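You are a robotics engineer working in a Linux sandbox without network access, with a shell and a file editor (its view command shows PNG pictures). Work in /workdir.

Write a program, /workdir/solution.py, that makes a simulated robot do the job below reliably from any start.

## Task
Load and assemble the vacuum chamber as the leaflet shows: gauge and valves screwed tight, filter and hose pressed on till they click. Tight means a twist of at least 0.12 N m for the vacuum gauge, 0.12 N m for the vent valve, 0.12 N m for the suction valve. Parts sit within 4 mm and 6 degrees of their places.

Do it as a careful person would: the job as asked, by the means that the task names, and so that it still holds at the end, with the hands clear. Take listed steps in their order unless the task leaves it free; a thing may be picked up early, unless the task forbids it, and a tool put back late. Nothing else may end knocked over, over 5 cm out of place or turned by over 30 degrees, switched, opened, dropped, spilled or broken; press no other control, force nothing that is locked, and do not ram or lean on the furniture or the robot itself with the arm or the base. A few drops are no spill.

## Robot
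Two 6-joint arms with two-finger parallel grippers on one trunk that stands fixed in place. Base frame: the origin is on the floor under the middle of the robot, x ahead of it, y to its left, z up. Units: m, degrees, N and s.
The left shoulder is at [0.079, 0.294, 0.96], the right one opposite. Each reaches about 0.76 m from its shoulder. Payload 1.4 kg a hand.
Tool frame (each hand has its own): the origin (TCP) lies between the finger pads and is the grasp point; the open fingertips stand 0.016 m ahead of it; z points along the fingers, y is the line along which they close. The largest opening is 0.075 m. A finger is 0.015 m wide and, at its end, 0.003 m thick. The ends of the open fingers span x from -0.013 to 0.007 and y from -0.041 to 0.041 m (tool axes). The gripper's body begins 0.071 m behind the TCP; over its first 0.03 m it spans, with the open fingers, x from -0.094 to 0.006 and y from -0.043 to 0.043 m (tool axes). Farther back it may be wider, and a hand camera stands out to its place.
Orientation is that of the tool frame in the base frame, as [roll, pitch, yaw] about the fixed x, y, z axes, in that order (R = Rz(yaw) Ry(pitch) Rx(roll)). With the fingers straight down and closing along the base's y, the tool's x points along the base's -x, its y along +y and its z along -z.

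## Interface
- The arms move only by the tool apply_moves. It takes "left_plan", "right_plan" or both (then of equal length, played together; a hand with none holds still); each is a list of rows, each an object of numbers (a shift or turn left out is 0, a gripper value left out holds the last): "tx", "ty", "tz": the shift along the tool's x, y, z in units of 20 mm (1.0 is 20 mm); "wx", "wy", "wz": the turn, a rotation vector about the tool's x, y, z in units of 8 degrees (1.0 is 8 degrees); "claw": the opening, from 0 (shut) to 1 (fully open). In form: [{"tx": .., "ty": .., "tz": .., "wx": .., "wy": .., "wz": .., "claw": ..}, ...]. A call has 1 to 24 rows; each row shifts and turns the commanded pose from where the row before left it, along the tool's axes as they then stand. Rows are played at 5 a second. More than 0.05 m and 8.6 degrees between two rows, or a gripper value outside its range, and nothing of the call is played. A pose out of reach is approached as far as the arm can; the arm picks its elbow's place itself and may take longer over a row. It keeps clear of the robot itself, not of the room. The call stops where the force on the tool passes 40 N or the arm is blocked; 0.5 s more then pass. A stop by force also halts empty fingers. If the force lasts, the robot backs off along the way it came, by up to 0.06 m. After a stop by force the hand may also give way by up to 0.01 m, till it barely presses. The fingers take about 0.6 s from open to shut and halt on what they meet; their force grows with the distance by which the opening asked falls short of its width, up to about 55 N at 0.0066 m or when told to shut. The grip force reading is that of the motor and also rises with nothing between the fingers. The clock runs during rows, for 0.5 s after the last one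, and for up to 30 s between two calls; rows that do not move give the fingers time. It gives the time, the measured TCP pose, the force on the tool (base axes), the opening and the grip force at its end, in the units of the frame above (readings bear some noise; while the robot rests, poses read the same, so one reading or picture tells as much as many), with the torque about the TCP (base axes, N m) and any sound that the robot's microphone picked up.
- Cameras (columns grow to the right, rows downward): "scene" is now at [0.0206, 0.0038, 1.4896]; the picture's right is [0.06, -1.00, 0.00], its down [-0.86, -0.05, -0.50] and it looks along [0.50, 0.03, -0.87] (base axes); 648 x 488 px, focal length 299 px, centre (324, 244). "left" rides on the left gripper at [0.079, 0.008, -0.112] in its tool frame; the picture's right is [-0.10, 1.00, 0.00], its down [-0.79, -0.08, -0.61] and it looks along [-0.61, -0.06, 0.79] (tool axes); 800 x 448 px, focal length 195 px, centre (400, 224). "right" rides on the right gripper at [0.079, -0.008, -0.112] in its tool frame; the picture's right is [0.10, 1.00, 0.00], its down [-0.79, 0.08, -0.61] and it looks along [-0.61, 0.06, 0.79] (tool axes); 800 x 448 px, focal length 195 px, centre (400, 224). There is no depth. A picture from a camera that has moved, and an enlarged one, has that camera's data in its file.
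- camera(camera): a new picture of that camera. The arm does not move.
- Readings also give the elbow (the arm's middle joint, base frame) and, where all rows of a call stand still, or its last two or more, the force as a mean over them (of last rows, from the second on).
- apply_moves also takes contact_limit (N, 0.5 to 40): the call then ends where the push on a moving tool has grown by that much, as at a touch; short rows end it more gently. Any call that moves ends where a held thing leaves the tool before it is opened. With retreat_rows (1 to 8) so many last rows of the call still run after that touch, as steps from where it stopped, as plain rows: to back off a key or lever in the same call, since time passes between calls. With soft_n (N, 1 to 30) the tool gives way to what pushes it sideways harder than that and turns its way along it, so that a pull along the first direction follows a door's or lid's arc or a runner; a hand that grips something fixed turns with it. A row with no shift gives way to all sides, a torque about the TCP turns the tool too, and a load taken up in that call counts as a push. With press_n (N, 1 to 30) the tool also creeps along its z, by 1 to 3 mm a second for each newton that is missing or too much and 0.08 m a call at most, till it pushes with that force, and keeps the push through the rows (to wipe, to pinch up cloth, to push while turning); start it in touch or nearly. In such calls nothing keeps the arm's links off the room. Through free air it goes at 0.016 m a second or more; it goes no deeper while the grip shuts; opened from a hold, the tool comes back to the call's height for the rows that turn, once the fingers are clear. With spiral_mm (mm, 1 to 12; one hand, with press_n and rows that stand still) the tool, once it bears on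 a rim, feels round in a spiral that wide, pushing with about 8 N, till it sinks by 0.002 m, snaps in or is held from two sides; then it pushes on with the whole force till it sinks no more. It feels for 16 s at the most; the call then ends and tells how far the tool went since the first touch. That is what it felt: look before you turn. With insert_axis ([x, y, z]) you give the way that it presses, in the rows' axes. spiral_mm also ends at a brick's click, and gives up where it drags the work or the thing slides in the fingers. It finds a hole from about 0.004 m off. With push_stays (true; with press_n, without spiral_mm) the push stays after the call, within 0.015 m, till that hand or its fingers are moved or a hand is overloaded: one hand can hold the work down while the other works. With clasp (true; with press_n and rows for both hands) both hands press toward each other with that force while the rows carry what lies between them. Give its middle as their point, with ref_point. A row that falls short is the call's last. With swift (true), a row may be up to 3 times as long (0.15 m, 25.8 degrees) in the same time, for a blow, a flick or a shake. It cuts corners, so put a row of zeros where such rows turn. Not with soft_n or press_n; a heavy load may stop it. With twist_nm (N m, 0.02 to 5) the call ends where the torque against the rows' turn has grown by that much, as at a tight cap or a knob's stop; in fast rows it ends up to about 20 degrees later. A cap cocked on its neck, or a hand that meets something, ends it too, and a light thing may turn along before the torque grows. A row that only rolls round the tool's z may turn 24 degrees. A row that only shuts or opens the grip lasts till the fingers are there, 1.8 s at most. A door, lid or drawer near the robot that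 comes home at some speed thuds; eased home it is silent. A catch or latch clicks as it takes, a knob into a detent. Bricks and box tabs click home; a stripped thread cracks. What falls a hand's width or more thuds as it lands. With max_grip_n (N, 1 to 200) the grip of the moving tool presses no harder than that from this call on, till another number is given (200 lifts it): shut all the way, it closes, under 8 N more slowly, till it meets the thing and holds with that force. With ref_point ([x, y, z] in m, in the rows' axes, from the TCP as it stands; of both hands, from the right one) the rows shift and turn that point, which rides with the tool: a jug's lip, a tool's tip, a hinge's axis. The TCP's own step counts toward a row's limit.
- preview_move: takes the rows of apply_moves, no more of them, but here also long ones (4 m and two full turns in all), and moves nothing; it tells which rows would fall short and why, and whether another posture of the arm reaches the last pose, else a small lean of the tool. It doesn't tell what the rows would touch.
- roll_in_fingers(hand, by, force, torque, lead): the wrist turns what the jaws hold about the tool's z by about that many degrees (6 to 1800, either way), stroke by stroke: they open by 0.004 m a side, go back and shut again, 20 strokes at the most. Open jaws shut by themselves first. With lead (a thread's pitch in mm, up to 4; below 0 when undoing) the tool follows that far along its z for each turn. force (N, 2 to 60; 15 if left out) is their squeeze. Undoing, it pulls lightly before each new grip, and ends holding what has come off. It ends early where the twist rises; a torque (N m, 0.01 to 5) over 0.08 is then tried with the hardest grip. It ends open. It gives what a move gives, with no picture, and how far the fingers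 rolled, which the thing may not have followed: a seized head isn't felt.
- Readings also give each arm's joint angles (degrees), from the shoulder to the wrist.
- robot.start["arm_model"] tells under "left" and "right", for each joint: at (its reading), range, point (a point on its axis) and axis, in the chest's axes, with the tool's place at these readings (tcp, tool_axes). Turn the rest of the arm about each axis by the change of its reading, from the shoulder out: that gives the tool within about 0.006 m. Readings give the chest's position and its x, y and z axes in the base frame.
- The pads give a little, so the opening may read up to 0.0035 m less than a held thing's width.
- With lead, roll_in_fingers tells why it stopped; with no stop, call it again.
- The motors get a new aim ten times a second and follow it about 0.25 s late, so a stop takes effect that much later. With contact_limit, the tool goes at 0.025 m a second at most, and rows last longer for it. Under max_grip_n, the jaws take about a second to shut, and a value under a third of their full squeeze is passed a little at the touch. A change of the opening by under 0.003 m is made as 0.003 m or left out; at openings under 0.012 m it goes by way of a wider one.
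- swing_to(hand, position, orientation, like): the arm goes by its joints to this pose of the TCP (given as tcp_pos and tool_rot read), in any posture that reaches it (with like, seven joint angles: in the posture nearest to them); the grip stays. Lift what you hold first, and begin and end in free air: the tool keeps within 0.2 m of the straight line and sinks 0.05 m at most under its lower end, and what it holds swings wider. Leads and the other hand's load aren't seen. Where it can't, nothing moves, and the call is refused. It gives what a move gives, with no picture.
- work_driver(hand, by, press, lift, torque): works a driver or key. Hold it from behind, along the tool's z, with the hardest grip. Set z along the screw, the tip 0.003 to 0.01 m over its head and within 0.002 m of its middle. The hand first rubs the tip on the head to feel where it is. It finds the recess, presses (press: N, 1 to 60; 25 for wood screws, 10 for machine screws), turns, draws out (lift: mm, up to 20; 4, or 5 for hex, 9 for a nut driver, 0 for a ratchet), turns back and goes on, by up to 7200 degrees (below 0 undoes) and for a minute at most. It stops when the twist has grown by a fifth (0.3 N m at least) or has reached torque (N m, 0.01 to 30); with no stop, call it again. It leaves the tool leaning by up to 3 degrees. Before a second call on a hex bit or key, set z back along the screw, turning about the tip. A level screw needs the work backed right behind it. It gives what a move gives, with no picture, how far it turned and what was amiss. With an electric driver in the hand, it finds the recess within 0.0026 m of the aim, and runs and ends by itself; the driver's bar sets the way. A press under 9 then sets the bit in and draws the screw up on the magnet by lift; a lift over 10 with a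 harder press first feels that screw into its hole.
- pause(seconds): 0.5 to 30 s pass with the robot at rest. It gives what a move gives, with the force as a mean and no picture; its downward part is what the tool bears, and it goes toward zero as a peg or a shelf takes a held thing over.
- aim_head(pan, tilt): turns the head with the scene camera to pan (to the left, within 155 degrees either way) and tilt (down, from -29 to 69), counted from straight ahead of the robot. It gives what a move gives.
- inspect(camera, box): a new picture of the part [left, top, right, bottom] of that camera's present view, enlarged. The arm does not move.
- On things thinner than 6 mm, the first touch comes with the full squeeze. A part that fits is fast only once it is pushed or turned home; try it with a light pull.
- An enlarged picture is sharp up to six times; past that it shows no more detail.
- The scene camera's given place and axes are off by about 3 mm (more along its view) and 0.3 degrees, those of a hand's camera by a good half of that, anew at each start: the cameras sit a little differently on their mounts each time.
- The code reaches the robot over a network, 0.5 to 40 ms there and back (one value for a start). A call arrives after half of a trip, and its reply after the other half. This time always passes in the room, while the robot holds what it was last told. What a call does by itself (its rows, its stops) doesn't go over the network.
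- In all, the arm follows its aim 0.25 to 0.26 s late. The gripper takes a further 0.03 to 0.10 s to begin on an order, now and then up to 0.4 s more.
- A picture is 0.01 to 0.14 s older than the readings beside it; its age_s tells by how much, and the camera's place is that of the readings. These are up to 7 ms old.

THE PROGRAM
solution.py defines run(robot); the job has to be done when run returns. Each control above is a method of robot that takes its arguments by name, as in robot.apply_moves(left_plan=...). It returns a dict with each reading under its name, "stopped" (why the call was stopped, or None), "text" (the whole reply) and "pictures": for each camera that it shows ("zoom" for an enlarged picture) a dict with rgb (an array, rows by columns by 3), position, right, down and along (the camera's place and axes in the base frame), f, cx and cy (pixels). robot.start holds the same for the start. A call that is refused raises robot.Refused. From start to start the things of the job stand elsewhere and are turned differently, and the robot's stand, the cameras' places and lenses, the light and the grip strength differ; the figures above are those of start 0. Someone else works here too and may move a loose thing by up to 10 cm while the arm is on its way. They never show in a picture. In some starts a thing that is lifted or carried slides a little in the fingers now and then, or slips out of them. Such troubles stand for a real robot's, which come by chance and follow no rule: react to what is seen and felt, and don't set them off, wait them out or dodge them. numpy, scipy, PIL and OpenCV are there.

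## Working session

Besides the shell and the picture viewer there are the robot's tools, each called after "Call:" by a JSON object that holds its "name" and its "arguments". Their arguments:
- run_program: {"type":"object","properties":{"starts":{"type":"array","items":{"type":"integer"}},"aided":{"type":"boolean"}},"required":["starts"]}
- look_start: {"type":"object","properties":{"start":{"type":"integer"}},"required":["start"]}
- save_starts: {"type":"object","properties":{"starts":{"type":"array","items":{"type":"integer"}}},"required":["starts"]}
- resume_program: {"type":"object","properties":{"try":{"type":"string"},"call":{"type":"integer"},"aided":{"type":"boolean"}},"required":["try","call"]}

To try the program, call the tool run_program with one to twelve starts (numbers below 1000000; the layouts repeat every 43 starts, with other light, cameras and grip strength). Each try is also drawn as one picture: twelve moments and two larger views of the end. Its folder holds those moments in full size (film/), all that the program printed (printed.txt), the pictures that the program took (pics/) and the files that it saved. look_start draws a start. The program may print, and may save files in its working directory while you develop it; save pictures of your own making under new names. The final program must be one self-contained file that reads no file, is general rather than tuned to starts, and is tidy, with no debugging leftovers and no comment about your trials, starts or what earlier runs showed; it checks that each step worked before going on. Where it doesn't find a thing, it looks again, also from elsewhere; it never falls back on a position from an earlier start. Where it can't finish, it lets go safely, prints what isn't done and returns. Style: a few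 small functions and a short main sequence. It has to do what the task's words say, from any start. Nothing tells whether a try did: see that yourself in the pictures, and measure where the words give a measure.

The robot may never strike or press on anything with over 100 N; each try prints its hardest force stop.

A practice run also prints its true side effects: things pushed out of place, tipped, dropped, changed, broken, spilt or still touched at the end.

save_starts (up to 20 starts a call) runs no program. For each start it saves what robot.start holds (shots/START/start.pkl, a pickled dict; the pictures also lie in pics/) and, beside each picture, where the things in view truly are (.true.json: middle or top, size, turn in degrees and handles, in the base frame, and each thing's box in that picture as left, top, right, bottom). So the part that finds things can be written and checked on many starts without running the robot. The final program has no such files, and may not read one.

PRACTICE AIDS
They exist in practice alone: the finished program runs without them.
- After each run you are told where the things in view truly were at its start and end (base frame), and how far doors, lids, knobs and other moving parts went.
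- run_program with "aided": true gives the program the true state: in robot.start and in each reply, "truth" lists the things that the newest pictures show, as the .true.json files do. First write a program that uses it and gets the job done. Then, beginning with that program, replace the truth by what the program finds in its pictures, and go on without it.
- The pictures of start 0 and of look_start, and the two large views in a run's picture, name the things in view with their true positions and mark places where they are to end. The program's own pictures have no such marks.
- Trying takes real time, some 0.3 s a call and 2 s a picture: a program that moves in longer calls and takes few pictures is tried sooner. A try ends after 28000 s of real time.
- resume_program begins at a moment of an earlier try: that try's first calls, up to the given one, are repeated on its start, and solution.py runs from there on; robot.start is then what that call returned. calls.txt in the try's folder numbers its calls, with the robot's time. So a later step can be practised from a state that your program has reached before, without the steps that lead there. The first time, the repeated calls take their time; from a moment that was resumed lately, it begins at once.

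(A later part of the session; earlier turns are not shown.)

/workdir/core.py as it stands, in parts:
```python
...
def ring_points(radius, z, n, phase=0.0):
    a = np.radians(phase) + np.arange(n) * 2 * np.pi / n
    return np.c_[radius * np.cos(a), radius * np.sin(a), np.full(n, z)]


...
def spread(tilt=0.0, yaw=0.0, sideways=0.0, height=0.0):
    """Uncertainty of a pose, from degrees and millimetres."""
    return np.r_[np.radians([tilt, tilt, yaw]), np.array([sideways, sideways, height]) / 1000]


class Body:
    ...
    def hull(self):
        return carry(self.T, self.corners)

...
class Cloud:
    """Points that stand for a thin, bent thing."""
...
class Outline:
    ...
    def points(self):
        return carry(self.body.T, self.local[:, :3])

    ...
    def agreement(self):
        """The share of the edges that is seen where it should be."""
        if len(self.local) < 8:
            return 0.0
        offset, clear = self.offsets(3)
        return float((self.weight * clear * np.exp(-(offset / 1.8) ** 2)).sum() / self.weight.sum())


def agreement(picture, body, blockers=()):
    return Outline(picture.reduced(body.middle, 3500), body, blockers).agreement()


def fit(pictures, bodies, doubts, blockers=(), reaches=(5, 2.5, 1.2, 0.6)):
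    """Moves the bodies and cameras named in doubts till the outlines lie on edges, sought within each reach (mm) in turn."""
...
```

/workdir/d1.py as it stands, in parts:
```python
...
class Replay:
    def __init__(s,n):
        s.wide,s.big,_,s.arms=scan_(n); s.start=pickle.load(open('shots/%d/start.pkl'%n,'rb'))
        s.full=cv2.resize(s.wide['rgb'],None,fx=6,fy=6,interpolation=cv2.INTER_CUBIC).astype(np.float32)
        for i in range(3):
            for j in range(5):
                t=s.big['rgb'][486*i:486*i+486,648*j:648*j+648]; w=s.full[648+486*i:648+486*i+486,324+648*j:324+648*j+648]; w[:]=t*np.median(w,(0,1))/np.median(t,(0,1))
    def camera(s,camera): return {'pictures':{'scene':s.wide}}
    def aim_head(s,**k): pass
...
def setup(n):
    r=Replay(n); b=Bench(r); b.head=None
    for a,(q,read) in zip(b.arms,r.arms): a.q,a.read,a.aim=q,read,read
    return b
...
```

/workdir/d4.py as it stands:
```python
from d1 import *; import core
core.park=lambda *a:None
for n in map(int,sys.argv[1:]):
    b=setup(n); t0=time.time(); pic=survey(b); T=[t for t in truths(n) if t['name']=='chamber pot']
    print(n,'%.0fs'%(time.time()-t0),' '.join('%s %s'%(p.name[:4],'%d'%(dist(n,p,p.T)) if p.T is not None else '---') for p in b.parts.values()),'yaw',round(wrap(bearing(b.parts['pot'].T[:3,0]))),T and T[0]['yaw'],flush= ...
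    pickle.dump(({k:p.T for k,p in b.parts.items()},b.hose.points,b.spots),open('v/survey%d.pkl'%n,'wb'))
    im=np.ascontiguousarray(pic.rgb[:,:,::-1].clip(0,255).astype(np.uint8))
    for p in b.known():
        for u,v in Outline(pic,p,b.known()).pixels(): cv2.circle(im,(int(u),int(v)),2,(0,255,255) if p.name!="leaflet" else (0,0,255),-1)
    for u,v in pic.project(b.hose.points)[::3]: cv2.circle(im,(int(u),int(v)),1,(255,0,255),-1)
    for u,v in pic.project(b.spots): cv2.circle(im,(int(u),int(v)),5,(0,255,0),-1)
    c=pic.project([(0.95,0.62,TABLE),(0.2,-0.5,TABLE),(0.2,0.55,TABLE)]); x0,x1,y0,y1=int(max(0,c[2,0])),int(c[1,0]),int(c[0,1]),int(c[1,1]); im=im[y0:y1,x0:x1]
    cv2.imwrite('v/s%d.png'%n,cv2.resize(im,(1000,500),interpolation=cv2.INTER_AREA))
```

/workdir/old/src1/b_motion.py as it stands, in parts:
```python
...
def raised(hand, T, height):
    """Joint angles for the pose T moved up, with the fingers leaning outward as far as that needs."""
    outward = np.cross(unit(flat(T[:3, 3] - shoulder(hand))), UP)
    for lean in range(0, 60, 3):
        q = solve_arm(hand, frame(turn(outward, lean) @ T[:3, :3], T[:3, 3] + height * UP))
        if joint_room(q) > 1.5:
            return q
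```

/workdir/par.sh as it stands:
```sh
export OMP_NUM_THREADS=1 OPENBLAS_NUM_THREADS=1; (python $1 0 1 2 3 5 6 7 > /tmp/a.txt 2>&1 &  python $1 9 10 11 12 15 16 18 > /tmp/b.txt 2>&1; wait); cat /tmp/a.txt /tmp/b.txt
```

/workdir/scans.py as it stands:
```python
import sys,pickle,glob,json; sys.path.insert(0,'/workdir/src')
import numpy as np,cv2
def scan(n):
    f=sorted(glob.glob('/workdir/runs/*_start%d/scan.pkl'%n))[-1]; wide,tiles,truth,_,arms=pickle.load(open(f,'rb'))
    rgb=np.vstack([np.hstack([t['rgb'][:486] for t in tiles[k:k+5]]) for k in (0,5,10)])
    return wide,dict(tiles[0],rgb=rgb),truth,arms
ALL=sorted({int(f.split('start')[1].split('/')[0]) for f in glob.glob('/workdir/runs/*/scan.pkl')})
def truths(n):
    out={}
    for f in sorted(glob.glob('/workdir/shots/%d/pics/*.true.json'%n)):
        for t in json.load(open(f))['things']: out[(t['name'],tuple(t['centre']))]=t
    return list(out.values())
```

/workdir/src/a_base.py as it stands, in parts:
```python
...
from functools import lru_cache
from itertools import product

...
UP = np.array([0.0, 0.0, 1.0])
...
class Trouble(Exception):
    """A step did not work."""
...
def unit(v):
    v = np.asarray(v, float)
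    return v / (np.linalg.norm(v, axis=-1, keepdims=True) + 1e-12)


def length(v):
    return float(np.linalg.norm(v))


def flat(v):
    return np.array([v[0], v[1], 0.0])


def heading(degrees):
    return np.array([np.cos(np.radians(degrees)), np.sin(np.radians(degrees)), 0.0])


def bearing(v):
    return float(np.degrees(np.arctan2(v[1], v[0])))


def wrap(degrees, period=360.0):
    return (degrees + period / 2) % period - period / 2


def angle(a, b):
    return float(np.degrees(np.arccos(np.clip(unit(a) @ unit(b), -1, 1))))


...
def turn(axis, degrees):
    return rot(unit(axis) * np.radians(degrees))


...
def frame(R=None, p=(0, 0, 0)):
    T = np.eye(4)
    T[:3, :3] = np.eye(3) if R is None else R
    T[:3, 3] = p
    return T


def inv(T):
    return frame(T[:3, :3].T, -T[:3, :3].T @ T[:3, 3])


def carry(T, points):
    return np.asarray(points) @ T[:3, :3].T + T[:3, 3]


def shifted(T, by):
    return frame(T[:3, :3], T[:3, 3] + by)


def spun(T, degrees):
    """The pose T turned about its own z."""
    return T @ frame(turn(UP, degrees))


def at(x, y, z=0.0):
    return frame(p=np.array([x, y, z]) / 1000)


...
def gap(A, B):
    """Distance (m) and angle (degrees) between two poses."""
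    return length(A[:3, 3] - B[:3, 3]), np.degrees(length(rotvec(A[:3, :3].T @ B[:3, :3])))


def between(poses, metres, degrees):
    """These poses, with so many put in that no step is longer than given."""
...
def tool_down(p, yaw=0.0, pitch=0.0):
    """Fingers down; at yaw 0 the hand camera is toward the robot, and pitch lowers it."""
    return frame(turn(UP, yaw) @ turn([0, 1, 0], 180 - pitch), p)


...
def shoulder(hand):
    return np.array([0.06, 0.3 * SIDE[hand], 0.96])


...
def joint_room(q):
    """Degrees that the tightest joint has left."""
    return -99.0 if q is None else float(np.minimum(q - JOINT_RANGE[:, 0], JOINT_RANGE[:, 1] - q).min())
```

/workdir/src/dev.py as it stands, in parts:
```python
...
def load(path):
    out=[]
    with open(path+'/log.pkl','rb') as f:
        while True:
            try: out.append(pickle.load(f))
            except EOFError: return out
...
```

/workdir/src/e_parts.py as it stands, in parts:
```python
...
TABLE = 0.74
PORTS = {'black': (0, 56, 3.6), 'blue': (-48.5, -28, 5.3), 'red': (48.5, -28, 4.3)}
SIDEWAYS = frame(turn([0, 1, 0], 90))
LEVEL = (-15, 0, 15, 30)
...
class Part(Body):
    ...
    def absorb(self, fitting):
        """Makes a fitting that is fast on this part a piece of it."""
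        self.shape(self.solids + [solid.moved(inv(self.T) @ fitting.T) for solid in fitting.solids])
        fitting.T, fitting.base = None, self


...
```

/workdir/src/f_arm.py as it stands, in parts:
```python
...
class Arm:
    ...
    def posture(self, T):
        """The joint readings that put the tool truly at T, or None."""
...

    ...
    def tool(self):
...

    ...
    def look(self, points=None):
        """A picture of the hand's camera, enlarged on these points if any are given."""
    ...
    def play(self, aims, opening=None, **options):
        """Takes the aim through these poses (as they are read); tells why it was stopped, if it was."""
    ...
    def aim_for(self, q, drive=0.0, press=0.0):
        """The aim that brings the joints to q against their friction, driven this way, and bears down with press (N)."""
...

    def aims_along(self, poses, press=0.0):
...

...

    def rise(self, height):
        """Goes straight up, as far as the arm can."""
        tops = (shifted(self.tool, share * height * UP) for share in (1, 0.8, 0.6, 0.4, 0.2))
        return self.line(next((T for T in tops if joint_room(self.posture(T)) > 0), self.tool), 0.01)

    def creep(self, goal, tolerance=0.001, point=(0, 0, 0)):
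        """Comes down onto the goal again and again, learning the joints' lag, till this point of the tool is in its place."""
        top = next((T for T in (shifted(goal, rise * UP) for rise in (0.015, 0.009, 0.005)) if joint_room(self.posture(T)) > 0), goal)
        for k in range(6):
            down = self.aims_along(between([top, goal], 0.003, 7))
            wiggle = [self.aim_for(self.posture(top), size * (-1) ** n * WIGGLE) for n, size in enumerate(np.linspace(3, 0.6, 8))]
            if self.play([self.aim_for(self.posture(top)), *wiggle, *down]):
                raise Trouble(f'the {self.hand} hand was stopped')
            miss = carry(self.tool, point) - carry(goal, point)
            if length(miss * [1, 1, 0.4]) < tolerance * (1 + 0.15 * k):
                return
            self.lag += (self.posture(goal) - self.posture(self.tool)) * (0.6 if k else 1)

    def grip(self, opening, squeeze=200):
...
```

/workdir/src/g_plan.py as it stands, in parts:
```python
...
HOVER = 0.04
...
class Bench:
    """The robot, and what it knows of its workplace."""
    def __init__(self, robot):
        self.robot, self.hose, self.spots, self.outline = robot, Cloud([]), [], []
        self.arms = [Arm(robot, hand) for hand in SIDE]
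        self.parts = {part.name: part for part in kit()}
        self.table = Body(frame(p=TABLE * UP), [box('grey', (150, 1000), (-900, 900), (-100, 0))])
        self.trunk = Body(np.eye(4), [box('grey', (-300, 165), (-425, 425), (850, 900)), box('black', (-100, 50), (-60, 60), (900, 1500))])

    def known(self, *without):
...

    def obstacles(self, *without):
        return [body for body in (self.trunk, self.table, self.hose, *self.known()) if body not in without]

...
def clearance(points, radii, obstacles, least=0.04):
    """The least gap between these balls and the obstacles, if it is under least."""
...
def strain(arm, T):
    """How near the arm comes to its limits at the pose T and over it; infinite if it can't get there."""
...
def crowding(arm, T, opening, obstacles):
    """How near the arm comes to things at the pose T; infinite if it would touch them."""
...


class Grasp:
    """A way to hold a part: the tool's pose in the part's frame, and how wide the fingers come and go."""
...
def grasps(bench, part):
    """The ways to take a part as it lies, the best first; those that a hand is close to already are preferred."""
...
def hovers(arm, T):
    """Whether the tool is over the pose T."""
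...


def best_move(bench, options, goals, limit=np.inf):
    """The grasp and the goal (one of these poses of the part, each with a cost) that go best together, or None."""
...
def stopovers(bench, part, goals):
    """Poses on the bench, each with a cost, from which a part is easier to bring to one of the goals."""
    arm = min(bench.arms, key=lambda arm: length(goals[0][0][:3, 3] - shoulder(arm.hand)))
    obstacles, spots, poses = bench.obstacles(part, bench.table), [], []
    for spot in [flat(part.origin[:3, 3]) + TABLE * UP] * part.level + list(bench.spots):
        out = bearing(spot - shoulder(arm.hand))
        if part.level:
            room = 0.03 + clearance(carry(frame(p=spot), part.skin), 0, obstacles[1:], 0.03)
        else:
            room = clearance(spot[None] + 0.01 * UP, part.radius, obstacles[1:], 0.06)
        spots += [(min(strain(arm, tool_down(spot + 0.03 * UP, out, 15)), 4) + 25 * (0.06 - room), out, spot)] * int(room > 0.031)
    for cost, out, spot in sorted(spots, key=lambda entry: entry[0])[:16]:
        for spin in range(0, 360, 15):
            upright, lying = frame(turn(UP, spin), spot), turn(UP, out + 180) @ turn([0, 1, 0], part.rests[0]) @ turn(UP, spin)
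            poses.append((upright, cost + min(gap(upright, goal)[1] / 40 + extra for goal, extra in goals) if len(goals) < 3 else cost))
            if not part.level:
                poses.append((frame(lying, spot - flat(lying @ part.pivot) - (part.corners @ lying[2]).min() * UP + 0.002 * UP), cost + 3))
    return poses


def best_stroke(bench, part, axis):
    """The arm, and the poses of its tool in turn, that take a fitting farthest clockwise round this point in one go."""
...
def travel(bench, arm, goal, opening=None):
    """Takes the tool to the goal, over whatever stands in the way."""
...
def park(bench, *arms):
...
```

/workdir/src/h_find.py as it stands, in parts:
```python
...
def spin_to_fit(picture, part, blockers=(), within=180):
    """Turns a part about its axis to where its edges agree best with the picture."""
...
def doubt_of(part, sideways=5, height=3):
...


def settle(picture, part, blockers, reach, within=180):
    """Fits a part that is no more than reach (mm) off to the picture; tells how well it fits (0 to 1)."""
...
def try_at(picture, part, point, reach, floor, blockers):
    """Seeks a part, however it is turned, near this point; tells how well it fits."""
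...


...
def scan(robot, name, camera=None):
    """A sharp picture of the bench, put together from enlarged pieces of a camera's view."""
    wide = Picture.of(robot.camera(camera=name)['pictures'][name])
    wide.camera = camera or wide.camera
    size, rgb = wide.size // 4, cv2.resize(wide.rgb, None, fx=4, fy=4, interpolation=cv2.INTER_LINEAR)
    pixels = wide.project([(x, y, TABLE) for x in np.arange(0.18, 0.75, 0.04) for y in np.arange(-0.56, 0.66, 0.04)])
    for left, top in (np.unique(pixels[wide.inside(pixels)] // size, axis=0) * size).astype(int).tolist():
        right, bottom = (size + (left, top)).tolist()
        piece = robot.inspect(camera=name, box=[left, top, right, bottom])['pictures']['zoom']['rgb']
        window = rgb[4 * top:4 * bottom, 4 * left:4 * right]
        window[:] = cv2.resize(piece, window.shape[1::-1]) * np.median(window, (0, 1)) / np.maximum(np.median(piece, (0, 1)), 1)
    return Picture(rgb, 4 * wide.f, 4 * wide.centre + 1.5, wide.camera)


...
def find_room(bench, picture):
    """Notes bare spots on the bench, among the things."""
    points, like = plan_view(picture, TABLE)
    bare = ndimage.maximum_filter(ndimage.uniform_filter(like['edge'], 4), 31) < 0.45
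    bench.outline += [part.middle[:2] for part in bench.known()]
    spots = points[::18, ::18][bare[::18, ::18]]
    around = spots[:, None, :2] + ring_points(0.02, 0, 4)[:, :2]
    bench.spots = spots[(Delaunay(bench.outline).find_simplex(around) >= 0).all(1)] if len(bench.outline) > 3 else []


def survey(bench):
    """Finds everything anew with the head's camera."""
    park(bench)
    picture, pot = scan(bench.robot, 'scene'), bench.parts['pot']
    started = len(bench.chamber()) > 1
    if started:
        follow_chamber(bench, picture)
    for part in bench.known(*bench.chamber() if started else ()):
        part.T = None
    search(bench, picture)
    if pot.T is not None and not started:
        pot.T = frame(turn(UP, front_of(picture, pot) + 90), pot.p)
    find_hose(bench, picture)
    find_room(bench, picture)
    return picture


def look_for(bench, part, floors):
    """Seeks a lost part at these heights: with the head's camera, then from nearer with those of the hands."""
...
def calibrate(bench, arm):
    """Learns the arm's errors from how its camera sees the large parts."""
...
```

```bash
cd /workdir && sed -i 's/\* np.median(window, (0, 1)) \/ np.maximum(np.median(piece, (0, 1)), 1)/* np.median(window) \/ max(np.median(piece), 1)/' src/h_find.py && sed -i 's/t\*np.median(w,(0,1))\/np.median(t,(0,1))/t*np.median(w)\/np.median(t)/' d1.py && cat > src/i_job.py <<'E'
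# ---------------------------------------------------------------- taking and placing

def inspect_part(bench, arm, part):
    """Measures a loose part with the hand's camera."""
    picture = arm.look(part.middle + (part.hull - part.middle) * (1 + 0.02 / part.radius))
    blockers, before, middle = bench.blockers(part), part.T, part.middle
    score, T = settle(picture, part, blockers, 8, 10 if part.level else 180), part.T
    if score < (0.45 if part.level else 0.65):
        anew = try_at(picture, part, middle, 0.025, before[2, 3] if part.level else middle[2] - 0.014, blockers)
        score, T = (anew, part.T) if anew > score else (score, T)
    part.T = T if score > 0.33 else before
    if score <= 0.33:
        raise Trouble(f'the {part.name} is not where it was')


def inspect_load(bench, arm):
    """Measures how the part lies in the fingers."""
    part = arm.load
    part.T = arm.tool @ arm.held
    picture, blockers = arm.look(part.hull), bench.blockers(part)
    keyed = len(part.spins) > 1
    fit([picture], [part], {part: spread(6, 8 * keyed, 4, 4)}, blockers, (8, 4, 2))
    if keyed and not part.level:
        spin_to_fit(picture, part, blockers, 45)
    fit([picture], [part], {part: spread(3, 5 * keyed, 2, 2)}, blockers, (2, 1, 0.5))
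    if agreement(picture, part, blockers) < 0.3:
        raise Trouble(f'the {part.name} has slid in the fingers')
    arm.held = inv(arm.tool) @ part.T


def inspect_chamber(bench, arm, base):
    """Measures the chamber, and most closely this part of it."""
    chamber = bench.chamber()
    shown = [part for part in chamber if part is base or part.name in ('pot', 'gasket', 'lid')]
    picture = arm.look(np.vstack([part.hull for part in shown]))
    blockers, eye = [*bench.blockers(*chamber), *shown], picture.camera.T
    fit([picture], shown, {picture.camera: spread(0, 0, 5, 4)}, blockers, (8, 4))
    for part in chamber:
        part.T = shifted(part.T, eye[:3, 3] - picture.camera.p)
    picture.camera.T = eye
    fit([picture], shown, {part: doubt_of(part, 2, 1.5) for part in shown}, blockers, (4, 2, 1))
    if agreement(picture, base, blockers) < 0.3:
        raise Trouble(f'the {base.name} is not where it was')


def hover_over(grasp):
    """The tool's pose over a grasp, with the fingertips clear of the part."""
    T = grasp.part.T @ grasp.pose
    return shifted(T, UP * np.clip(grasp.part.hull[:, 2].max() + 0.026 - T[2, 3], 0.025, 0.05))


def approach(bench, part, choose):
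    """Brings a hand over the part, till the grasp that is chosen after a close look is the one that it hovers over."""
    for looks in range(5):
        grasp, goal = choose(grasps(bench, part))
        if looks and hovers(grasp.arm, part.T @ grasp.pose):
            return grasp, goal
        park(bench, *(arm for arm in bench.arms if arm is not grasp.arm))
        travel(bench, grasp.arm, grasp.arm.raised(hover_over(grasp), 0.015), grasp.opening)
        inspect_part(bench, grasp.arm, part)
    raise Trouble(f'no grasp on the {part.name} holds up to a close look')


def pick(bench, grasp, lift=HOVER):
    arm, part = grasp.arm, grasp.part
    for _ in range(3):
        arm.creep(hover_over(grasp), 0.0015)
        before = part.T
        inspect_part(bench, arm, part)
        if len(part.spins) > 1 and not part.level:
            grasp.pose = spun(np.eye(4), bearing((inv(part.T) @ before)[:3, 0])) @ grasp.pose
        if gap(part.T, before)[0] < 0.003:
            break
    stopped = arm.line(part.T @ grasp.pose, 0.005, opening=grasp.opening, contact_limit=12)
    if not stopped or gap(arm.tool, part.T @ grasp.pose)[0] < 0.004:
        arm.grip(0, part.squeeze)
    if abs(arm.width - grasp.width + 0.002) > 0.005:
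        raise Trouble(f'the fingers missed the {part.name}')
    arm.load, arm.held, part.origin = part, inv(arm.tool) @ part.T, part.T
    if arm.rise(lift) or arm.width < 0.005:
        raise Trouble(f'the {part.name} did not come up')
    inspect_load(bench, arm)


def let_go(arm, lift=HOVER):
    """Opens the fingers a little and takes them up and away."""
    if arm.load:
        arm.load.T, arm.load = arm.tool @ arm.held, None
    arm.play([arm.aim_for(arm.q)])
    arm.grip(arm.width + 0.012)
    arm.rise(lift)


def regoal(bench, arm, goals):
    """The best of these goals for the part as it lies in the fingers."""
    move = best_move(bench, [Grasp(arm, arm.load, inv(arm.held), arm.width, arm.width, 0)], goals)
    if move is None:
        raise Trouble(f'the {arm.load.name} cannot be set down as it is held')
    return move[1]


def lay_down(bench, arm, goal):
    travel(bench, arm, arm.raised(goal @ inv(arm.held), 0.035))
    inspect_load(bench, arm)
    arm.creep(shifted(goal, 0.012 * UP) @ inv(arm.held), 0.002)
    arm.line(shifted(goal, -0.003 * UP) @ inv(arm.held), 0.003)
    part = arm.load
    let_go(arm)
    part.T = goal


def fetch(bench, part, goals):
    """Picks a part up so that it can be brought to one of the goals, by way of other places if that is needed; gives the arm."""
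    def choose(options):
        move = best_move(bench, options, goals) or best_move(bench, options[:60], stopovers(bench, part, goals))
        if move is None:
            raise Trouble(f'no hand can take the {part.name} toward its place')
        return move

    for _ in range(4):
        grasp, goal = approach(bench, part, choose)
        pick(bench, grasp)
        if any(goal is T for T, _ in goals):
            return grasp.arm
        lay_down(bench, grasp.arm, goal)
    raise Trouble(f'the {part.name} comes no nearer to its place')


def line_up(bench, arm, base, offset, heights):
    """Brings the part in the hand exactly over its place, at this offset from the base."""
    def over(height):
        return shifted(base.T @ offset, height * UP) @ inv(arm.held)

    travel(bench, arm, over(heights[0]))
    for k in range(5):
        inspect_load(bench, arm)
        inspect_chamber(bench, arm, base)
        place = base.T @ offset
        if k and length(flat(arm.load.p - place[:3, 3])) < 0.0007 + 0.0002 * k and angle(arm.load.axis, place[:3, 2]) < 1.5:
            return
        arm.creep(over(heights[1]), 0.0008, arm.held[:3, 3])


def bring(bench, part, base, offsets, heights):
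    """Fetches a part and holds it over one of these places on the base, each with a cost; gives the arm and the place."""
    goals = [(base.T @ offset, cost) for offset, cost in offsets]
    arm = fetch(bench, part, goals)
    offset = inv(base.T) @ regoal(bench, arm, goals)
    line_up(bench, arm, base, offset, heights)
    return arm, offset


def any_turn(offset):
    return [(spun(offset, spin), 0) for spin in range(0, 360, 10)]


def sits(bench, arm, part, base, offset, sideways=0.003, height=0.0025):
    """Whether the hand's camera sees a part, which has been let go, in its place."""
    inspect_chamber(bench, arm, base)
    part.T = base.T @ offset
    picture, blockers = arm.look(part.hull), bench.blockers(part)
    for reaches in ((5, 2.5), (1.5, 0.8)):
        fit([picture], [part], {part: spread(3, 10 * (len(part.spins) > 1), 3, 3)}, blockers, reaches)
    if agreement(picture, part, blockers) < 0.25:
        raise Trouble(f'the {part.name} is not seen in its place')
    miss = inv(base.T @ offset) @ part.T
    return length(miss[:2, 3]) < sideways and miss[2, 3] < height and angle(miss[:3, 2], UP) < 4


def seat(bench, part, base, offsets, heights):
    """Sets a part into one of these places on the base."""
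    for _ in range(3):
        arm, offset = bring(bench, part, base, offsets, heights)
        arm.line(shifted(base.T @ offset, -0.002 * UP) @ inv(arm.held), 0.004)
        let_go(arm, max(heights[0] - 0.03, HOVER))
        if sits(bench, arm, part, base, offset):
            part.base = base
            return
    raise Trouble(f'the {part.name} does not sit right')
E
cat > src/j_steps.py <<'E'
# ---------------------------------------------------------------- the steps of the leaflet

def under_hose(bench, middle, radius):
    return int((np.linalg.norm(bench.hose.points[:, :2] - middle[:2], axis=1) < radius).sum())


def draw_out(bench, part):
    """Draws a flat part out from under the hose."""
    obstacles, goals = bench.obstacles(part, bench.table, bench.hose), []
    for way, distance in product(range(0, 360, 15), np.arange(0.06, 0.25, 0.03)):
        stations = [shifted(part.T, heading(way) * step) for step in np.linspace(0.02, distance, 6)]
        on_bench = bench.area.find_simplex(stations[-1][:2, 3]) >= 0
        if on_bench and min(clearance(carry(T, part.skin), 0, obstacles) for T in stations) > 0.004:
            crossed = sum(under_hose(bench, T[:3, 3], 0.09) for T in stations) * distance
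            goals.append((stations[-1], crossed / 100 + under_hose(bench, stations[-1][:3, 3], 0.115) / 20 + 4 * distance))

    def choose(options):
        move = best_move(bench, options, goals)
        if move is None:
            raise Trouble(f'the {part.name} cannot be drawn from under the hose')
        return move

    grasp, goal = approach(bench, part, choose)
    pick(bench, grasp, 0.006)
    arm = grasp.arm
    arm.line(shifted(goal, 0.006 * UP) @ inv(arm.held), 0.008)
    arm.line(shifted(goal, -0.002 * UP) @ inv(arm.held), 0.003)
    let_go(arm)


def lift_hose_off(bench, part):
    """Takes the hose off a part by laying its coupler far away from that."""
    coupler = bench.parts['coupler']
    away = unit(flat(coupler.middle - part.p))
    goals = [(shifted(coupler.T, away * distance), 0.15 - distance) for distance in (0.12, 0.08, 0.04, 0)]
    grasp, goal = approach(bench, coupler, lambda options: best_move(bench, options, goals))
    pick(bench, grasp, 0.2)
    lay_down(bench, grasp.arm, goal)


def uncover(bench, part, means):
    for _ in range(3):
        if under_hose(bench, part.p, part.corners[:, 0].max() - 0.004) < 10:
            return
        means(bench, part)
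        survey(bench)
        look_for(bench, part, [TABLE])


def load_carrier(bench, carrier):
    uncover(bench, carrier, lift_hose_off)
    seat(bench, carrier, bench.parts['pot'], [(spun(at(0, 0, 6), spin), 0) for spin in (0, 180)], (0.125, 0.085))


def load_cup(bench, cup):
    carrier = bench.parts['carrier']
    free = [ring for ring in (at(42.1, 0, 3.8), at(-42.1, 0, 3.8))
            if not any(part.base is carrier and gap(part.T, carrier.T @ ring)[0] < 0.03 for part in bench.known())]
    seat(bench, cup, carrier, [offset for ring in free for offset in any_turn(ring)], (0.1, 0.018))


def fit_gasket(bench, gasket):
    uncover(bench, gasket, draw_out)
    seat(bench, gasket, bench.parts['pot'], any_turn(at(0, 0, 74.5)), (0.055, 0.016))


def close_lid(bench, lid):
    gasket, pot = bench.parts['gasket'], bench.parts['pot']
    seat(bench, lid, gasket, [(spun(at(0, 0, 8.5), bearing(pot.T[:3, 0]) - bearing(gasket.T[:3, 0])), 0)], (0.05, 0.012))


def stud_of(part, height):
    return at(*PORTS[STUDS[part.name]][:2], height)


def swing(arm, poses, degrees, press=0.0, **options):
    """Takes the tool through these poses, by so many degrees a row; tells why it was stopped, if it was."""
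    aims = arm.aims_along(between([arm.tool, *poses], 0.01, degrees), press)
    return arm.play(aims, **options)


def set_on_stud(bench, part, lid):
    """Stands a fitting on its stud and gives it a first bit of a turn."""
    arm, offset = bring(bench, part, lid, any_turn(stud_of(part, 25.5)), (0.03, 0.008))
    for _ in range(4):
        place = lid.T @ offset
        arm.line(shifted(place, -0.002 * UP) @ inv(arm.held), 0.002)
        turns = (spun(place, -spin) @ inv(arm.held) for spin in range(0, 61, 5))
        poses = list(takewhile(lambda T: joint_room(arm.posture(T)) > 2 and crowding(arm, T, arm.width, bench.obstacles(part)) < 1, turns))
        swing(arm, poses or [arm.tool], 5, 3)
        arm.play([arm.aim_for(arm.q)])
        inspect_load(bench, arm)
        inspect_chamber(bench, arm, lid)
        miss = carry(inv(lid.T @ offset), part.p)
        if length(miss[:2]) < 0.0022 and miss[2] < 0.0015:
            let_go(arm)
            part.base = lid
            return
        arm.rise(0.02)
        line_up(bench, arm, lid, offset, (0.015, 0.008))
    raise Trouble(f'the {part.name} does not find its stud')


def tighten(bench, part, lid):
    """Screws a fitting down, stroke by stroke, till the twist grows."""
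    stud = stud_of(part, 23)
    arm, stroke = best_stroke(bench, part, (lid.T @ stud)[:3, 3])
    planned, opening, turned, stops = (lid.T @ stud)[:3, 3], (part.holds[0][2] + 20) / 1000, 0, 0
    park(bench, *(other for other in bench.arms if other is not arm))
    travel(bench, arm, arm.raised(stroke[0], 0.05), opening)
    inspect_chamber(bench, arm, lid)
    if not sits(bench, arm, part, lid, stud_of(part, 25.5), 0.0025, 0.002):
        part.base = None
        raise Trouble(f'the {part.name} does not stand on its stud')
    while turned < 6 * 360:
        poses = [shifted(T, (lid.T @ stud)[:3, 3] - planned) for T in stroke]
        if turned:
            arm.nudge_to(poses[0])
        else:
            arm.creep(arm.raised(poses[0], 0.04), 0.0015)
            arm.line(poses[0], 0.006)
        arm.grip(0, 35)
        start, slow = arm.tool, turned + 5 * len(stroke) > 2.8 * 360
        stopped = swing(arm, poses[1:], 2.5 if slow else 5, 4, **{'twist_nm': 0.22} if turned > 360 else {})
        gone = (bearing(start[:3, 1]) - bearing(arm.tool[:3, 1]) + 30) % 360 - 30
        turned, stops = turned + gone, (stops * (gone < 25) + 1 if stopped else 0)
        arm.play([arm.aim_for(arm.q)])
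        arm.grip(opening)
        report(bench, arm, part, turned, gone, stopped)
        if stops >= 1 and turned > 2.8 * 360:
            return arm
        swing(arm, poses[:max(1, round(gone / 5))][::-1], 8)
        inspect_chamber(bench, arm, lid)
    raise Trouble(f'the {part.name} does not get tight')


def screw_on(bench, part):
    lid = bench.parts['lid']
    if part.base is None:
        set_on_stud(bench, part, lid)
    arm = tighten(bench, part, lid)
    arm.rise(0.05)
    part.T = lid.T @ stud_of(part, 20.7)
    spin_to_fit(arm.look(part.hull), part, bench.blockers(part))
    if not sits(bench, arm, part, lid, inv(lid.T) @ part.T, 0.002, 0.002):
        raise Trouble(f'the {part.name} is not down on its seat')
    part.T = lid.T @ spun(stud_of(part, 20.7), bearing((inv(lid.T) @ part.T)[:3, 0]))
    lid.absorb(part)


def press_on(bench, part):
    lid = bench.parts['lid']
    offsets = any_turn(stud_of(part, 61.4))
    if part.spare:
        offsets = [(offset, abs(wrap(bearing((lid.T @ offset)[:3, 0]) - 90)) / 60) for offset, _ in offsets]
    arm, offset = bring(bench, part, lid, offsets, (0.04, 0.02))
    experiment(bench, arm, part, lid, offset)
E
cat > src/k_main.py <<'E'
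# ---------------------------------------------------------------- the job

STAGES = [(load_carrier, ['carrier']), (load_cup, ['first cup', 'second cup']), (fit_gasket, ['gasket']), (close_lid, ['lid']),
          (screw_on, ['gauge', 'suction valve', 'vent valve']), (press_on, ['filter', 'coupler'])]
FLOORS = {'carrier': [6], 'first cup': [10], 'second cup': [10], 'gasket': [74.5], 'lid': [83]}


def clear_hands(bench):
    """Puts down what a hand still holds, where it came from, and takes the hands away."""
    for arm in bench.arms:
        if arm.load and arm.width > 0.005:
            try:
                arm.rise(0.03)
                arm.load.T = arm.tool @ arm.held
                put_back(bench, arm)
            except Trouble as trouble:
                print(trouble)
        arm.load = None
        if arm.tool[2, 3] < TABLE + 0.2:
            let_go(arm, 0.06)
    park(bench)


def put_back(bench, arm):
    goal = arm.load.origin @ inv(arm.held)
    travel(bench, arm, arm.raised(goal, 0.035))
    arm.line(goal, 0.004, contact_limit=10)
    let_go(arm)


def do_stage(bench, step, names, undone):
    """Does a step for each of its parts; after a mishap it looks at everything anew, and the part goes to the end of the line."""
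    line = list(names)
    for _ in range(4 + 3 * len(names)):
        part = bench.parts[line[0]]
        try:
            look_for(bench, bench.parts['pot'], [TABLE])
            look_for(bench, part, [TABLE, TABLE + FLOORS.get(part.name, [100])[0] / 1000])
            step(bench, part)
            undone.remove(line.pop(0))
        except Trouble as trouble:
            print(trouble)
            line.append(line.pop(0))
            clear_hands(bench)
            survey(bench)
        if not line:
            return
    raise Trouble('too many mishaps')


def run(robot):
    bench, undone = Bench(robot), [name for _, names in STAGES for name in names]
    try:
        robot.aim_head(pan=0, tilt=60)
        survey(bench)
        for arm in bench.arms:
            calibrate(bench, arm)
        for step, names in STAGES:
            if step in (screw_on, fit_gasket):
                survey(bench)
            do_stage(bench, step, names, undone)
        park(bench)
    except (Trouble, robot.Refused) as trouble:
        print(f'{trouble}; not done: {", ".join(undone)}')
        clear_hands(bench)
E
python - <<'E'
s=open('src/f_arm.py').read()
a=s.index("    def rise("); b=s.index("        for k in range(6):")
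s=s[:a]+'''    def raised(self, T, height):
        """The pose T raised by that height, or by as much of it as the arm can."""
        return next((top for top in (shifted(T, share * height * UP) for share in (1, 0.8, 0.6, 0.4, 0.2)) if joint_room(self.posture(top)) > 1), T)

    def rise(self, height):
        return self.line(self.raised(self.tool, height), 0.01)

    def nudge_to(self, goal):
        """Makes good a small miss."""
        for _ in range(3):
            if gap(self.tool, goal)[0] > 0.0015:
                self.line(goal, 0.002)
                self.lag += 0.5 * (self.posture(goal) - self.posture(self.tool))

    def creep(self, goal, tolerance=0.001, point=(0, 0, 0)):
        """Comes down onto the goal again and again, learning the joints' lag, till this point of the tool is in its place."""
        top = self.raised(goal, 0.015)
'''+s[b:]
open('src/f_arm.py','w').write(s)
s=open('src/a_base.py').read().replace("from itertools import product","from itertools import product, takewhile"); open('src/a_base.py','w').write(s)
s=open('src/e_parts.py').read().replace("SIDEWAYS =","STUDS = {'gauge': 'black', 'suction valve': 'blue', 'coupler': 'blue', 'vent valve': 'red', 'filter': 'red'}\nSIDEWAYS ="); open('src/e_parts.py','w').write(s)
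s=open('src/g_plan.py').read()
s=s.replace("self.robot, self.hose, self.spots, self.outline = robot, Cloud([]), [], []","self.robot, self.hose, self.spots, self.area = robot, Cloud([]), [], None")
s=s.replace("[flat(part.origin[:3, 3]) + TABLE * UP] * part.level","[flat(part.p) + TABLE * UP] * part.level")
s=s.replace("obstacles, spots, poses = bench.obstacles(part, bench.table), [], []","obstacles, spots, poses = bench.obstacles(part, bench.table, bench.trunk), [], []").replace("obstacles[1:]","obstacles")
s=s.replace("room = 0.03 + clearance(carry(frame(p=spot), part.skin), 0, obstacles, 0.03)","room = 0.025 + clearance(carry(frame(p=spot), part.skin), 0, obstacles, 0.035)")
open('src/g_plan.py','w').write(s)
s=open('src/h_find.py').read()
a=s.index("    bench.outline +="); b=s.index("def survey(")
s=s[:a]+'''    places = [part.middle[:2] for part in bench.known()] + ([] if bench.area is None else list(bench.area.points))
    if len(places) < 4:
        raise Trouble('the parts are not seen')
    bench.area, spots = Delaunay(places), points[::18, ::18][bare[::18, ::18]]
    bench.spots = spots[(bench.area.find_simplex(spots[:, None, :2] + ring_points(0.02, 0, 4)[:, :2]) >= 0).all(1)]


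'''+s[b:]
open('src/h_find.py','w').write(s)
E
sed -i 's/b.hose.points,b.spots),open/b.hose.points,b.spots,b.area),open/' d4.py; python build.py;  bash par.sh d4.py | cut -c1-130
```

```text
0 26s carr 7 gask 7 pump -1 leaf -1 firs 7 seco 7 lid 8 pot 9 hold 8 gaug 7 suct 7 vent 11 filt 8 coup 7 yaw -92 -92.0
1 27s carr 7 gask 7 pump -1 leaf -1 firs 6 seco 6 lid 7 pot 4 hold 9 gaug 7 suct 7 vent 8 filt 7 coup 11 yaw -90 -91.0
2 27s carr 5 gask 6 pump -1 leaf 11 firs 4 seco 5 lid 6 pot 5 hold 7 gaug 6 suct 7 vent 6 filt 6 coup 7 yaw -91 -89.0
3 27s carr 5 gask 6 pump -1 leaf 19 firs 5 seco 5 lid 5 pot 3 hold 5 gaug 13 suct 9 vent 4 filt 3 coup 10 yaw -92 -92.0
5 26s carr 3 gask 4 pump -1 leaf 18 firs 3 seco 4 lid 5 pot 5 hold 6 gaug 8 suct 6 vent 7 filt 7 coup 8 yaw -90 93.0
6 26s carr 4 gask 4 pump 10 leaf 27 firs 5 seco 6 lid 6 pot 5 hold 7 gaug 5 suct 6 vent 7 filt 7 coup 10 yaw -95 -95.0
7 28s carr 6 gask 6 pump -1 leaf -1 firs 5 seco 5 lid 5 pot 6 hold -1 gaug 6 suct 5 vent 6 filt 5 coup 13 yaw -91 -90.0
9 25s carr 2 gask 2 pump -1 leaf -1 firs 2 seco 3 lid 3 pot 1 hold 5 gaug 3 suct 1 vent 3 filt 3 coup 7 yaw -90 86.0
10 25s carr 5 gask 6 pump 8 leaf 26 firs 5 seco 5 lid 6 pot 4 hold 7 gaug 6 suct 6 vent 7 filt 6 coup 10 yaw -98 -92.0
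11 28s carr 8 gask 9 pump 20 leaf -1 firs 6 seco 4 lid 4 pot 7 hold 5 gaug 5 suct 5 vent 4 filt 3 coup 17 yaw -86 -87.0
12 28s carr 2 gask 2 pump -1 leaf -1 firs 1 seco 1 lid 1 pot 2 hold 1 gaug 2 suct 9 vent 3 filt 3 coup 9 yaw -96 -95.0
15 28s carr 4 gask 4 pump -1 leaf 25 firs 5 seco 5 lid 7 pot 5 hold 10 gaug 7 suct 5 vent 7 filt 7 coup 12 yaw -91 -91.0
16 28s carr 4 gask 5 pump 2 leaf 4 firs 4 seco 3 lid 3 pot 2 hold 3 gaug 3 suct 4 vent 5 filt 3 coup 15 yaw -93 -93.0
18 27s carr 3 gask 3 pump 3 leaf -1 firs 3 seco 2 lid 2 pot 4 hold 1 gaug 2 suct 4 vent 7 filt 2 coup 4 yaw -89 -89.0
```

```bash
cd /workdir && cat > p1.py <<'E'
from d1 import *; import core
class Done(Exception): pass
def fetch(bench,part,goals):
    t0=time.time(); log=''
    for _ in range(4):
        o=grasps(bench,part); m=best_move(bench,o,goals); direct=m is not None
        m=m or best_move(bench,o[:60],stopovers(bench,part,goals))
        if m is None: out.append('%s:%sFAIL(%d)'%(part.name[:4],log,len(o))); part.T=goals[0][0]; raise Done
        g,goal=m; T=goal@g.pose; pitch=np.degrees(np.arctan2(-T[2,0],-T[2,2]))
        part.T=goal
        if direct: out.append('%s:%s%s%+d(%.1f)'%(part.name[:4],log,g.arm.hand[0],pitch,g.cost+strain(g.arm,T))); raise Done
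        log+=g.arm.hand[0]+('^' if goal[2,2]>0.9 else '_')
    out.append('%s:%sLOOP'%(part.name[:4],log)); part.T=goals[0][0]; raise Done
core.fetch=fetch; core.uncover=lambda b,p,m:out.append('HOSE') if under_hose(b,p.p,p.corners[:,0].max()-0.004)>=10 else 0
for n in map(int,sys.argv[1:]):
    b=setup(n); Ts,h,b.spots,b.area=pickle.load(open('v/survey%d.pkl'%n,'rb')); b.hose=Cloud(h); P=b.parts; out=[]; t0=time.time()
    for k,T in Ts.items(): P[k].T=T
    for step,names in STAGES:
        if step is screw_on:
            g=np.array([(x,y,TABLE) for x in np.arange(0.2,0.7,0.036) for y in np.arange(-0.5,0.6,0.036)]); b.spots=g[(b.area.find_simplex(g[:,None,:2]+ring_points(0.02,0,4)[:,:2])>=0).all(1)]
        for name in names:
            p=P[name]
            try: step(b,p)
            except Done: pass
            p.base=P['carrier' if 'cup' in name else 'pot']
            if step is screw_on:
                try: arm,s=best_stroke(b,p,(P['lid'].T@stud_of(p,23))[:3,3]); out[-1]+='[%s%d/%d]'%(arm.hand[0],5*len(s)-5,angle(s[0][:3,2],-UP)+0.5)
                except Trouble: out[-1]+='[NO]'
                p.T=shifted(p.T,-0.0048*UP); P['lid'].absorb(p)
    print(n,'%.0fs'%(time.time()-t0),P['pot'].p[:2].round(2),' '.join(out),flush=True)
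E
time bash par.sh p1.py
```

```text
0 12s [0.44 0.02] carr:l+0(0.6) firs:l+0(0.5) seco:r+0(0.5) HOSE gask:l+15(2.0) lid:r-14(1.9) gaug:l+40(1.2)[l150/25] suct:r-39(2.1)[l180/0] vent:r-59(3.0)[r180/0] filt:FAIL(0) coup:l-49(2.7)
1 15s [0.5  0.02] carr:l+15(0.7) firs:l+15(0.6) seco:r+15(0.8) gask:l+15(2.0) lid:r+30(2.2) gaug:r-39(3.6)[l130/50] suct:FAIL(0)[l180/5] vent:FAIL(6)[r180/10] filt:r-49(3.0) coup:FAIL(2)
2 17s [ 0.36 -0.07] carr:l+0(0.6) firs:FAIL(0) seco:r+0(0.5) gask:l+15(1.9) lid:r+0(1.6) gaug:FAIL(30)[r180/0] suct:FAIL(0)[l180/0] vent:r_r_r-49(2.5)[r180/0] filt:FAIL(9) coup:l-49(1.4)
3 18s [0.38 0.02] carr:l+0(0.6) firs:r+0(0.5) seco:l+0(0.5) gask:l+15(1.9) lid:r+0(1.6) gaug:r+20(0.8)[l180/5] suct:r+70(3.4)[l180/0] vent:FAIL(0)[l180/0] filt:r_r-59(3.1) coup:l-59(2.8)
5 17s [ 0.41 -0.07] carr:l+15(0.7) firs:r+0(0.5) seco:r-14(2.3) HOSE gask:l+15(2.0) lid:r+0(1.6) gaug:r-9(0.6)[r180/5] suct:l-59(3.0)[l180/0] vent:FAIL(0)[r180/0] filt:FAIL(10) coup:FAIL(0)
6 19s [ 0.38 -0.08] carr:r+0(0.6) firs:r-14(2.6) seco:r+0(0.8) HOSE gask:l+15(2.0) lid:r+0(1.6) gaug:r+10(1.5)[r180/0] suct:r+80(3.7)[l180/0] vent:FAIL(0)[r180/0] filt:r+80(3.7) coup:FAIL(0)
7 16s [0.41 0.13] HOSE carr:l+0(0.6) firs:l+0(1.1) seco:l+0(0.6) HOSE gask:l+15(2.0) lid:l+0(1.6) gaug:l+80(3.9)[l180/0] suct:r+80(2.8)[l180/0] vent:FAIL(0)[l180/0] filt:r+60(2.8) coup:l-59(2.9)
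9 16s [0.45 0.04] carr:l+0(0.6) firs:l+0(0.5) seco:l+0(0.5) HOSE gask:l+15(1.9) lid:l+30(2.2) gaug:r+30(1.1)[l150/25] suct:r-59(2.7)[l180/0] vent:FAIL(0)[l180/5] filt:r-49(3.0) coup:l-49(2.8)
10 22s [ 0.36 -0.09] carr:r+0(0.6) firs:r-14(2.6) seco:l+0(1.7) HOSE gask:l+15(2.0) lid:r+0(1.6) gaug:r+0(0.7)[r180/0] suct:r+80(5.1)[l180/0] vent:r_r_r-49(2.3)[r180/0] filt:r-69(3.6) coup:l-59(2.6)
11 16s [0.44 0.06] carr:l+0(0.6) firs:l+0(0.5) seco:r+15(0.6) HOSE gask:l+15(1.9) lid:r-14(2.1) gaug:r+40(1.2)[l180/10] suct:r-49(2.9)[l180/0] vent:r_l-49(2.3)[l180/0] filt:r+70(3.2) coup:l+70(2.3)
12 14s [0.45 0.12] carr:l+0(0.6) firs:l+0(0.5) seco:l+0(0.6) HOSE gask:l+15(2.0) lid:l+15(2.1) gaug:l+30(3.3)[l180/10] suct:r_l-49(2.7)[l180/0] vent:r-49(2.6)[l180/0] filt:r_l-49(3.0) coup:l-59(2.8)
15 18s [ 0.34 -0.07] carr:r+0(0.6) firs:r+0(0.7) seco:FAIL(0) gask:l+15(2.0) lid:r+0(1.6) gaug:FAIL(38)[r180/0] suct:r+60(2.7)[l180/0] vent:r-49(2.3)[r180/0] filt:r-49(3.0) coup:l_l-69(3.1)
16 19s [ 0.38 -0.  ] carr:l+0(0.6) firs:l+0(1.5) seco:r-14(2.5) gask:l+15(1.9) lid:r+0(1.6) gaug:r-19(0.7)[r180/5] suct:r-29(1.4)[l180/0] vent:r-59(2.7)[l180/0] filt:r-49(3.0) coup:l-49(3.6)
18 17s [0.47 0.04] carr:l+0(0.6) firs:l+0(0.5) seco:l+0(0.5) HOSE gask:l+15(2.0) lid:r-14(2.5) gaug:r+50(1.1)[l140/35] suct:FAIL(18)[l180/0] vent:r-59(2.4)[r180/5] filt:r_r-49(3.0) coup:l+60(2.6)
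real	2m5.500s
user	3m57.390s
sys	0m1.895s
```

```bash
cd /workdir && cat > p2.py <<'E'
from d1 import *; import core
for n,name in [(0,'filter'),(1,'suction valve'),(1,'vent valve'),(1,'coupler'),(2,'first cup'),(2,'gauge'),(2,'suction valve'),(2,'filter'),(3,'vent valve'),(5,'vent valve'),(5,'filter'),(5,'coupler'),(6,'vent valve'),(6,'coupler'),(7,'vent valve'),(9,'vent valve'),(15,'second cup'),(15,'gauge'),(18,'suction valve')]:
    b=setup(n); Ts,h,b.spots,b.area=pickle.load(open('v/survey%d.pkl'%n,'rb')); b.hose=Cloud(h); P=b.parts
    for k,T in Ts.items(): P[k].T=T
    p=P[name]; arm=min(b.arms,key=lambda a:length(p.middle-shoulder(a.hand))); d=p.middle-shoulder(arm.hand)
    near=sorted((round(1000*float(o.distance(carry(p.T,p.skin)).min())),getattr(o,'name','hose')) for o in b.obstacles(p,b.table,b.trunk) if getattr(o,'name','') not in ('carrier','gasket','lid'))[:2]
    print(n,name,p.middle.round(3),arm.hand,'d %.3f'%length(flat(d)),'tilt %d'%angle(p.axis,UP),'top dir %d'%wrap(bearing(p.axis)-bearing(d)),near)
a=b.arms[1]
for pitch in (0,15,30,45,55):
  print(pitch,[max([r for r in np.arange(0.3,0.8,0.005) if strain(a,tool_down(shoulder('right')*[1,1,0]+[r,0,0.752],yaw,pitch))<9] or [0]).round(3).item() for yaw in (0,30,60,90,110)])
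E
python p2.py
```

```text
0 filter [ 0.514 -0.401  0.749] right d 0.465 tilt 92 top dir 126 [(3, 'holder'), (49, 'suction valve')]Traceback (most recent call last):
  File "/workdir/p2.py", line 6, in <module>
    near=sorted((round(1000*float(o.distance(carry(p.T,p.skin)).min())),getattr(o,'name','hose')) for o in b.obstacles(p,b.table,b.trunk) if getattr(o,'name','') not in ('carrier','gasket','lid'))[:2]
         ~~~~~~^^^^^^^^^^^^^^^^^^^^^^^^^^^^^^^^^^^^^^^^^^^^^^^^^^^^^^^^^^^^^^^^^^^^^^^^^^^^^^^^^^^^^^^^^^^^^^^^^^^^^^^^^^^^^^^^^^^^^^^^^^^^^^^^^^^^^^^^^^^^^^^^^^^^^^^^^^^^^^^^^^^^^^^^^^^^^^^^^^^^^
  File "/workdir/p2.py", line 6, in <genexpr>
    near=sorted((round(1000*float(o.distance(carry(p.T,p.skin)).min())),getattr(o,'name','hose')) for o in b.obstacles(p,b.table,b.trunk) if getattr(o,'name','') not in ('carrier','gasket','lid'))[:2]
                 ~~~~~^^^^^^^^^^^^^^^^^^^^^^^^^^^^^^^^^^^^^^^^^^^^^^^^^
OverflowError: cannot convert float infinity to integer
```

```bash
cd /workdir && sed -i 's/round(1000\*float(o.distance(carry(p.T,p.skin)).min()))/round(1000*min(1,float(o.distance(carry(p.T,p.skin)).min())))/' p2.py && python p2.py
```

```text
0 filter [ 0.514 -0.401  0.749] right d 0.465 tilt 92 top dir 126 [(3, 'holder'), (49, 'suction valve')]
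1 suction valve [ 0.644 -0.188  0.755] right d 0.595 tilt 114 top dir -59 [(1, 'holder'), (56, 'pot')]
1 vent valve [ 0.629 -0.334  0.756] right d 0.570 tilt 122 top dir -25 [(-1, 'holder'), (46, 'gauge')]
1 coupler [0.375 0.389 0.752] left d 0.327 tilt 89 top dir 6 [(21, 'hose'), (120, 'pot')]
2 first cup [ 0.206 -0.042  0.77 ] right d 0.296 tilt 0 top dir 104 [(26, 'pot'), (157, 'second cup')]
2 gauge [ 0.594 -0.166  0.764] right d 0.550 tilt 179 top dir 154 [(21, 'leaflet'), (57, 'holder')]
2 suction valve [ 0.513 -0.077  0.753] right d 0.505 tilt 90 top dir -15 [(3, 'hose'), (39, 'gauge')]
2 filter [ 0.544 -0.415  0.749] right d 0.498 tilt 89 top dir 35 [(35, 'holder'), (64, 'vent valve')]
3 vent valve [0.529 0.024 0.751] left d 0.544 tilt 93 top dir -135 [(24, 'leaflet'), (38, 'pot')]
5 vent valve [ 0.517 -0.319  0.751] right d 0.458 tilt 91 top dir -108 [(5, 'holder'), (14, 'filter')]
5 filter [ 0.544 -0.263  0.75 ] right d 0.486 tilt 93 top dir 30 [(17, 'vent valve'), (19, 'gauge')]
5 coupler [0.552 0.011 0.752] left d 0.571 tilt 88 top dir -159 [(22, 'hose'), (61, 'pot')]
6 vent valve [ 0.52  -0.475  0.751] right d 0.492 tilt 90 top dir -90 [(5, 'holder'), (35, 'suction valve')]
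6 coupler [0.195 0.341 0.751] left d 0.141 tilt 90 top dir -44 [(169, 'pot'), (298, 'gauge')]
7 vent valve [ 0.616 -0.179  0.752] right d 0.569 tilt 89 top dir -112 [(7, 'holder'), (50, 'filter')]
9 vent valve [ 0.587 -0.125  0.752] right d 0.555 tilt 97 top dir -134 [(7, 'holder'), (48, 'leaflet')]
15 second cup [ 0.209 -0.02   0.77 ] right d 0.317 tilt 0 top dir 73 [(26, 'pot'), (187, 'holder')]
15 gauge [ 0.367 -0.35   0.772] right d 0.311 tilt 152 top dir 167 [(43, 'holder'), (64, 'pot')]
18 suction valve [ 0.423 -0.1    0.754] right d 0.415 tilt 92 top dir 71 [(2, 'hose'), (43, 'pot')]
0 [0.485, 0.49, 0.505, 0.525, 0.54]
15 [0.545, 0.545, 0.535, 0.525, 0.52]Traceback (most recent call last):
  File "/workdir/p2.py", line 10, in <module>
    print(pitch,[max([r for r in np.arange(0.3,0.8,0.005) if strain(a,tool_down(shoulder('right')*[1,1,0]+[r,0,0.752],yaw,pitch))<9] or [0]).round(3).item() for yaw in (0,30,60,90,110)])
                 ^^^^^^^^^^^^^^^^^^^^^^^^^^^^^^^^^^^^^^^^^^^^^^^^^^^^^^^^^^^^^^^^^^^^^^^^^^^^^^^^^^^^^^^^^^^^^^^^^^^^^^^^^^^^^^^^^^^^^^^^^^^^^^^^^
AttributeError: 'int' object has no attribute 'round'
```

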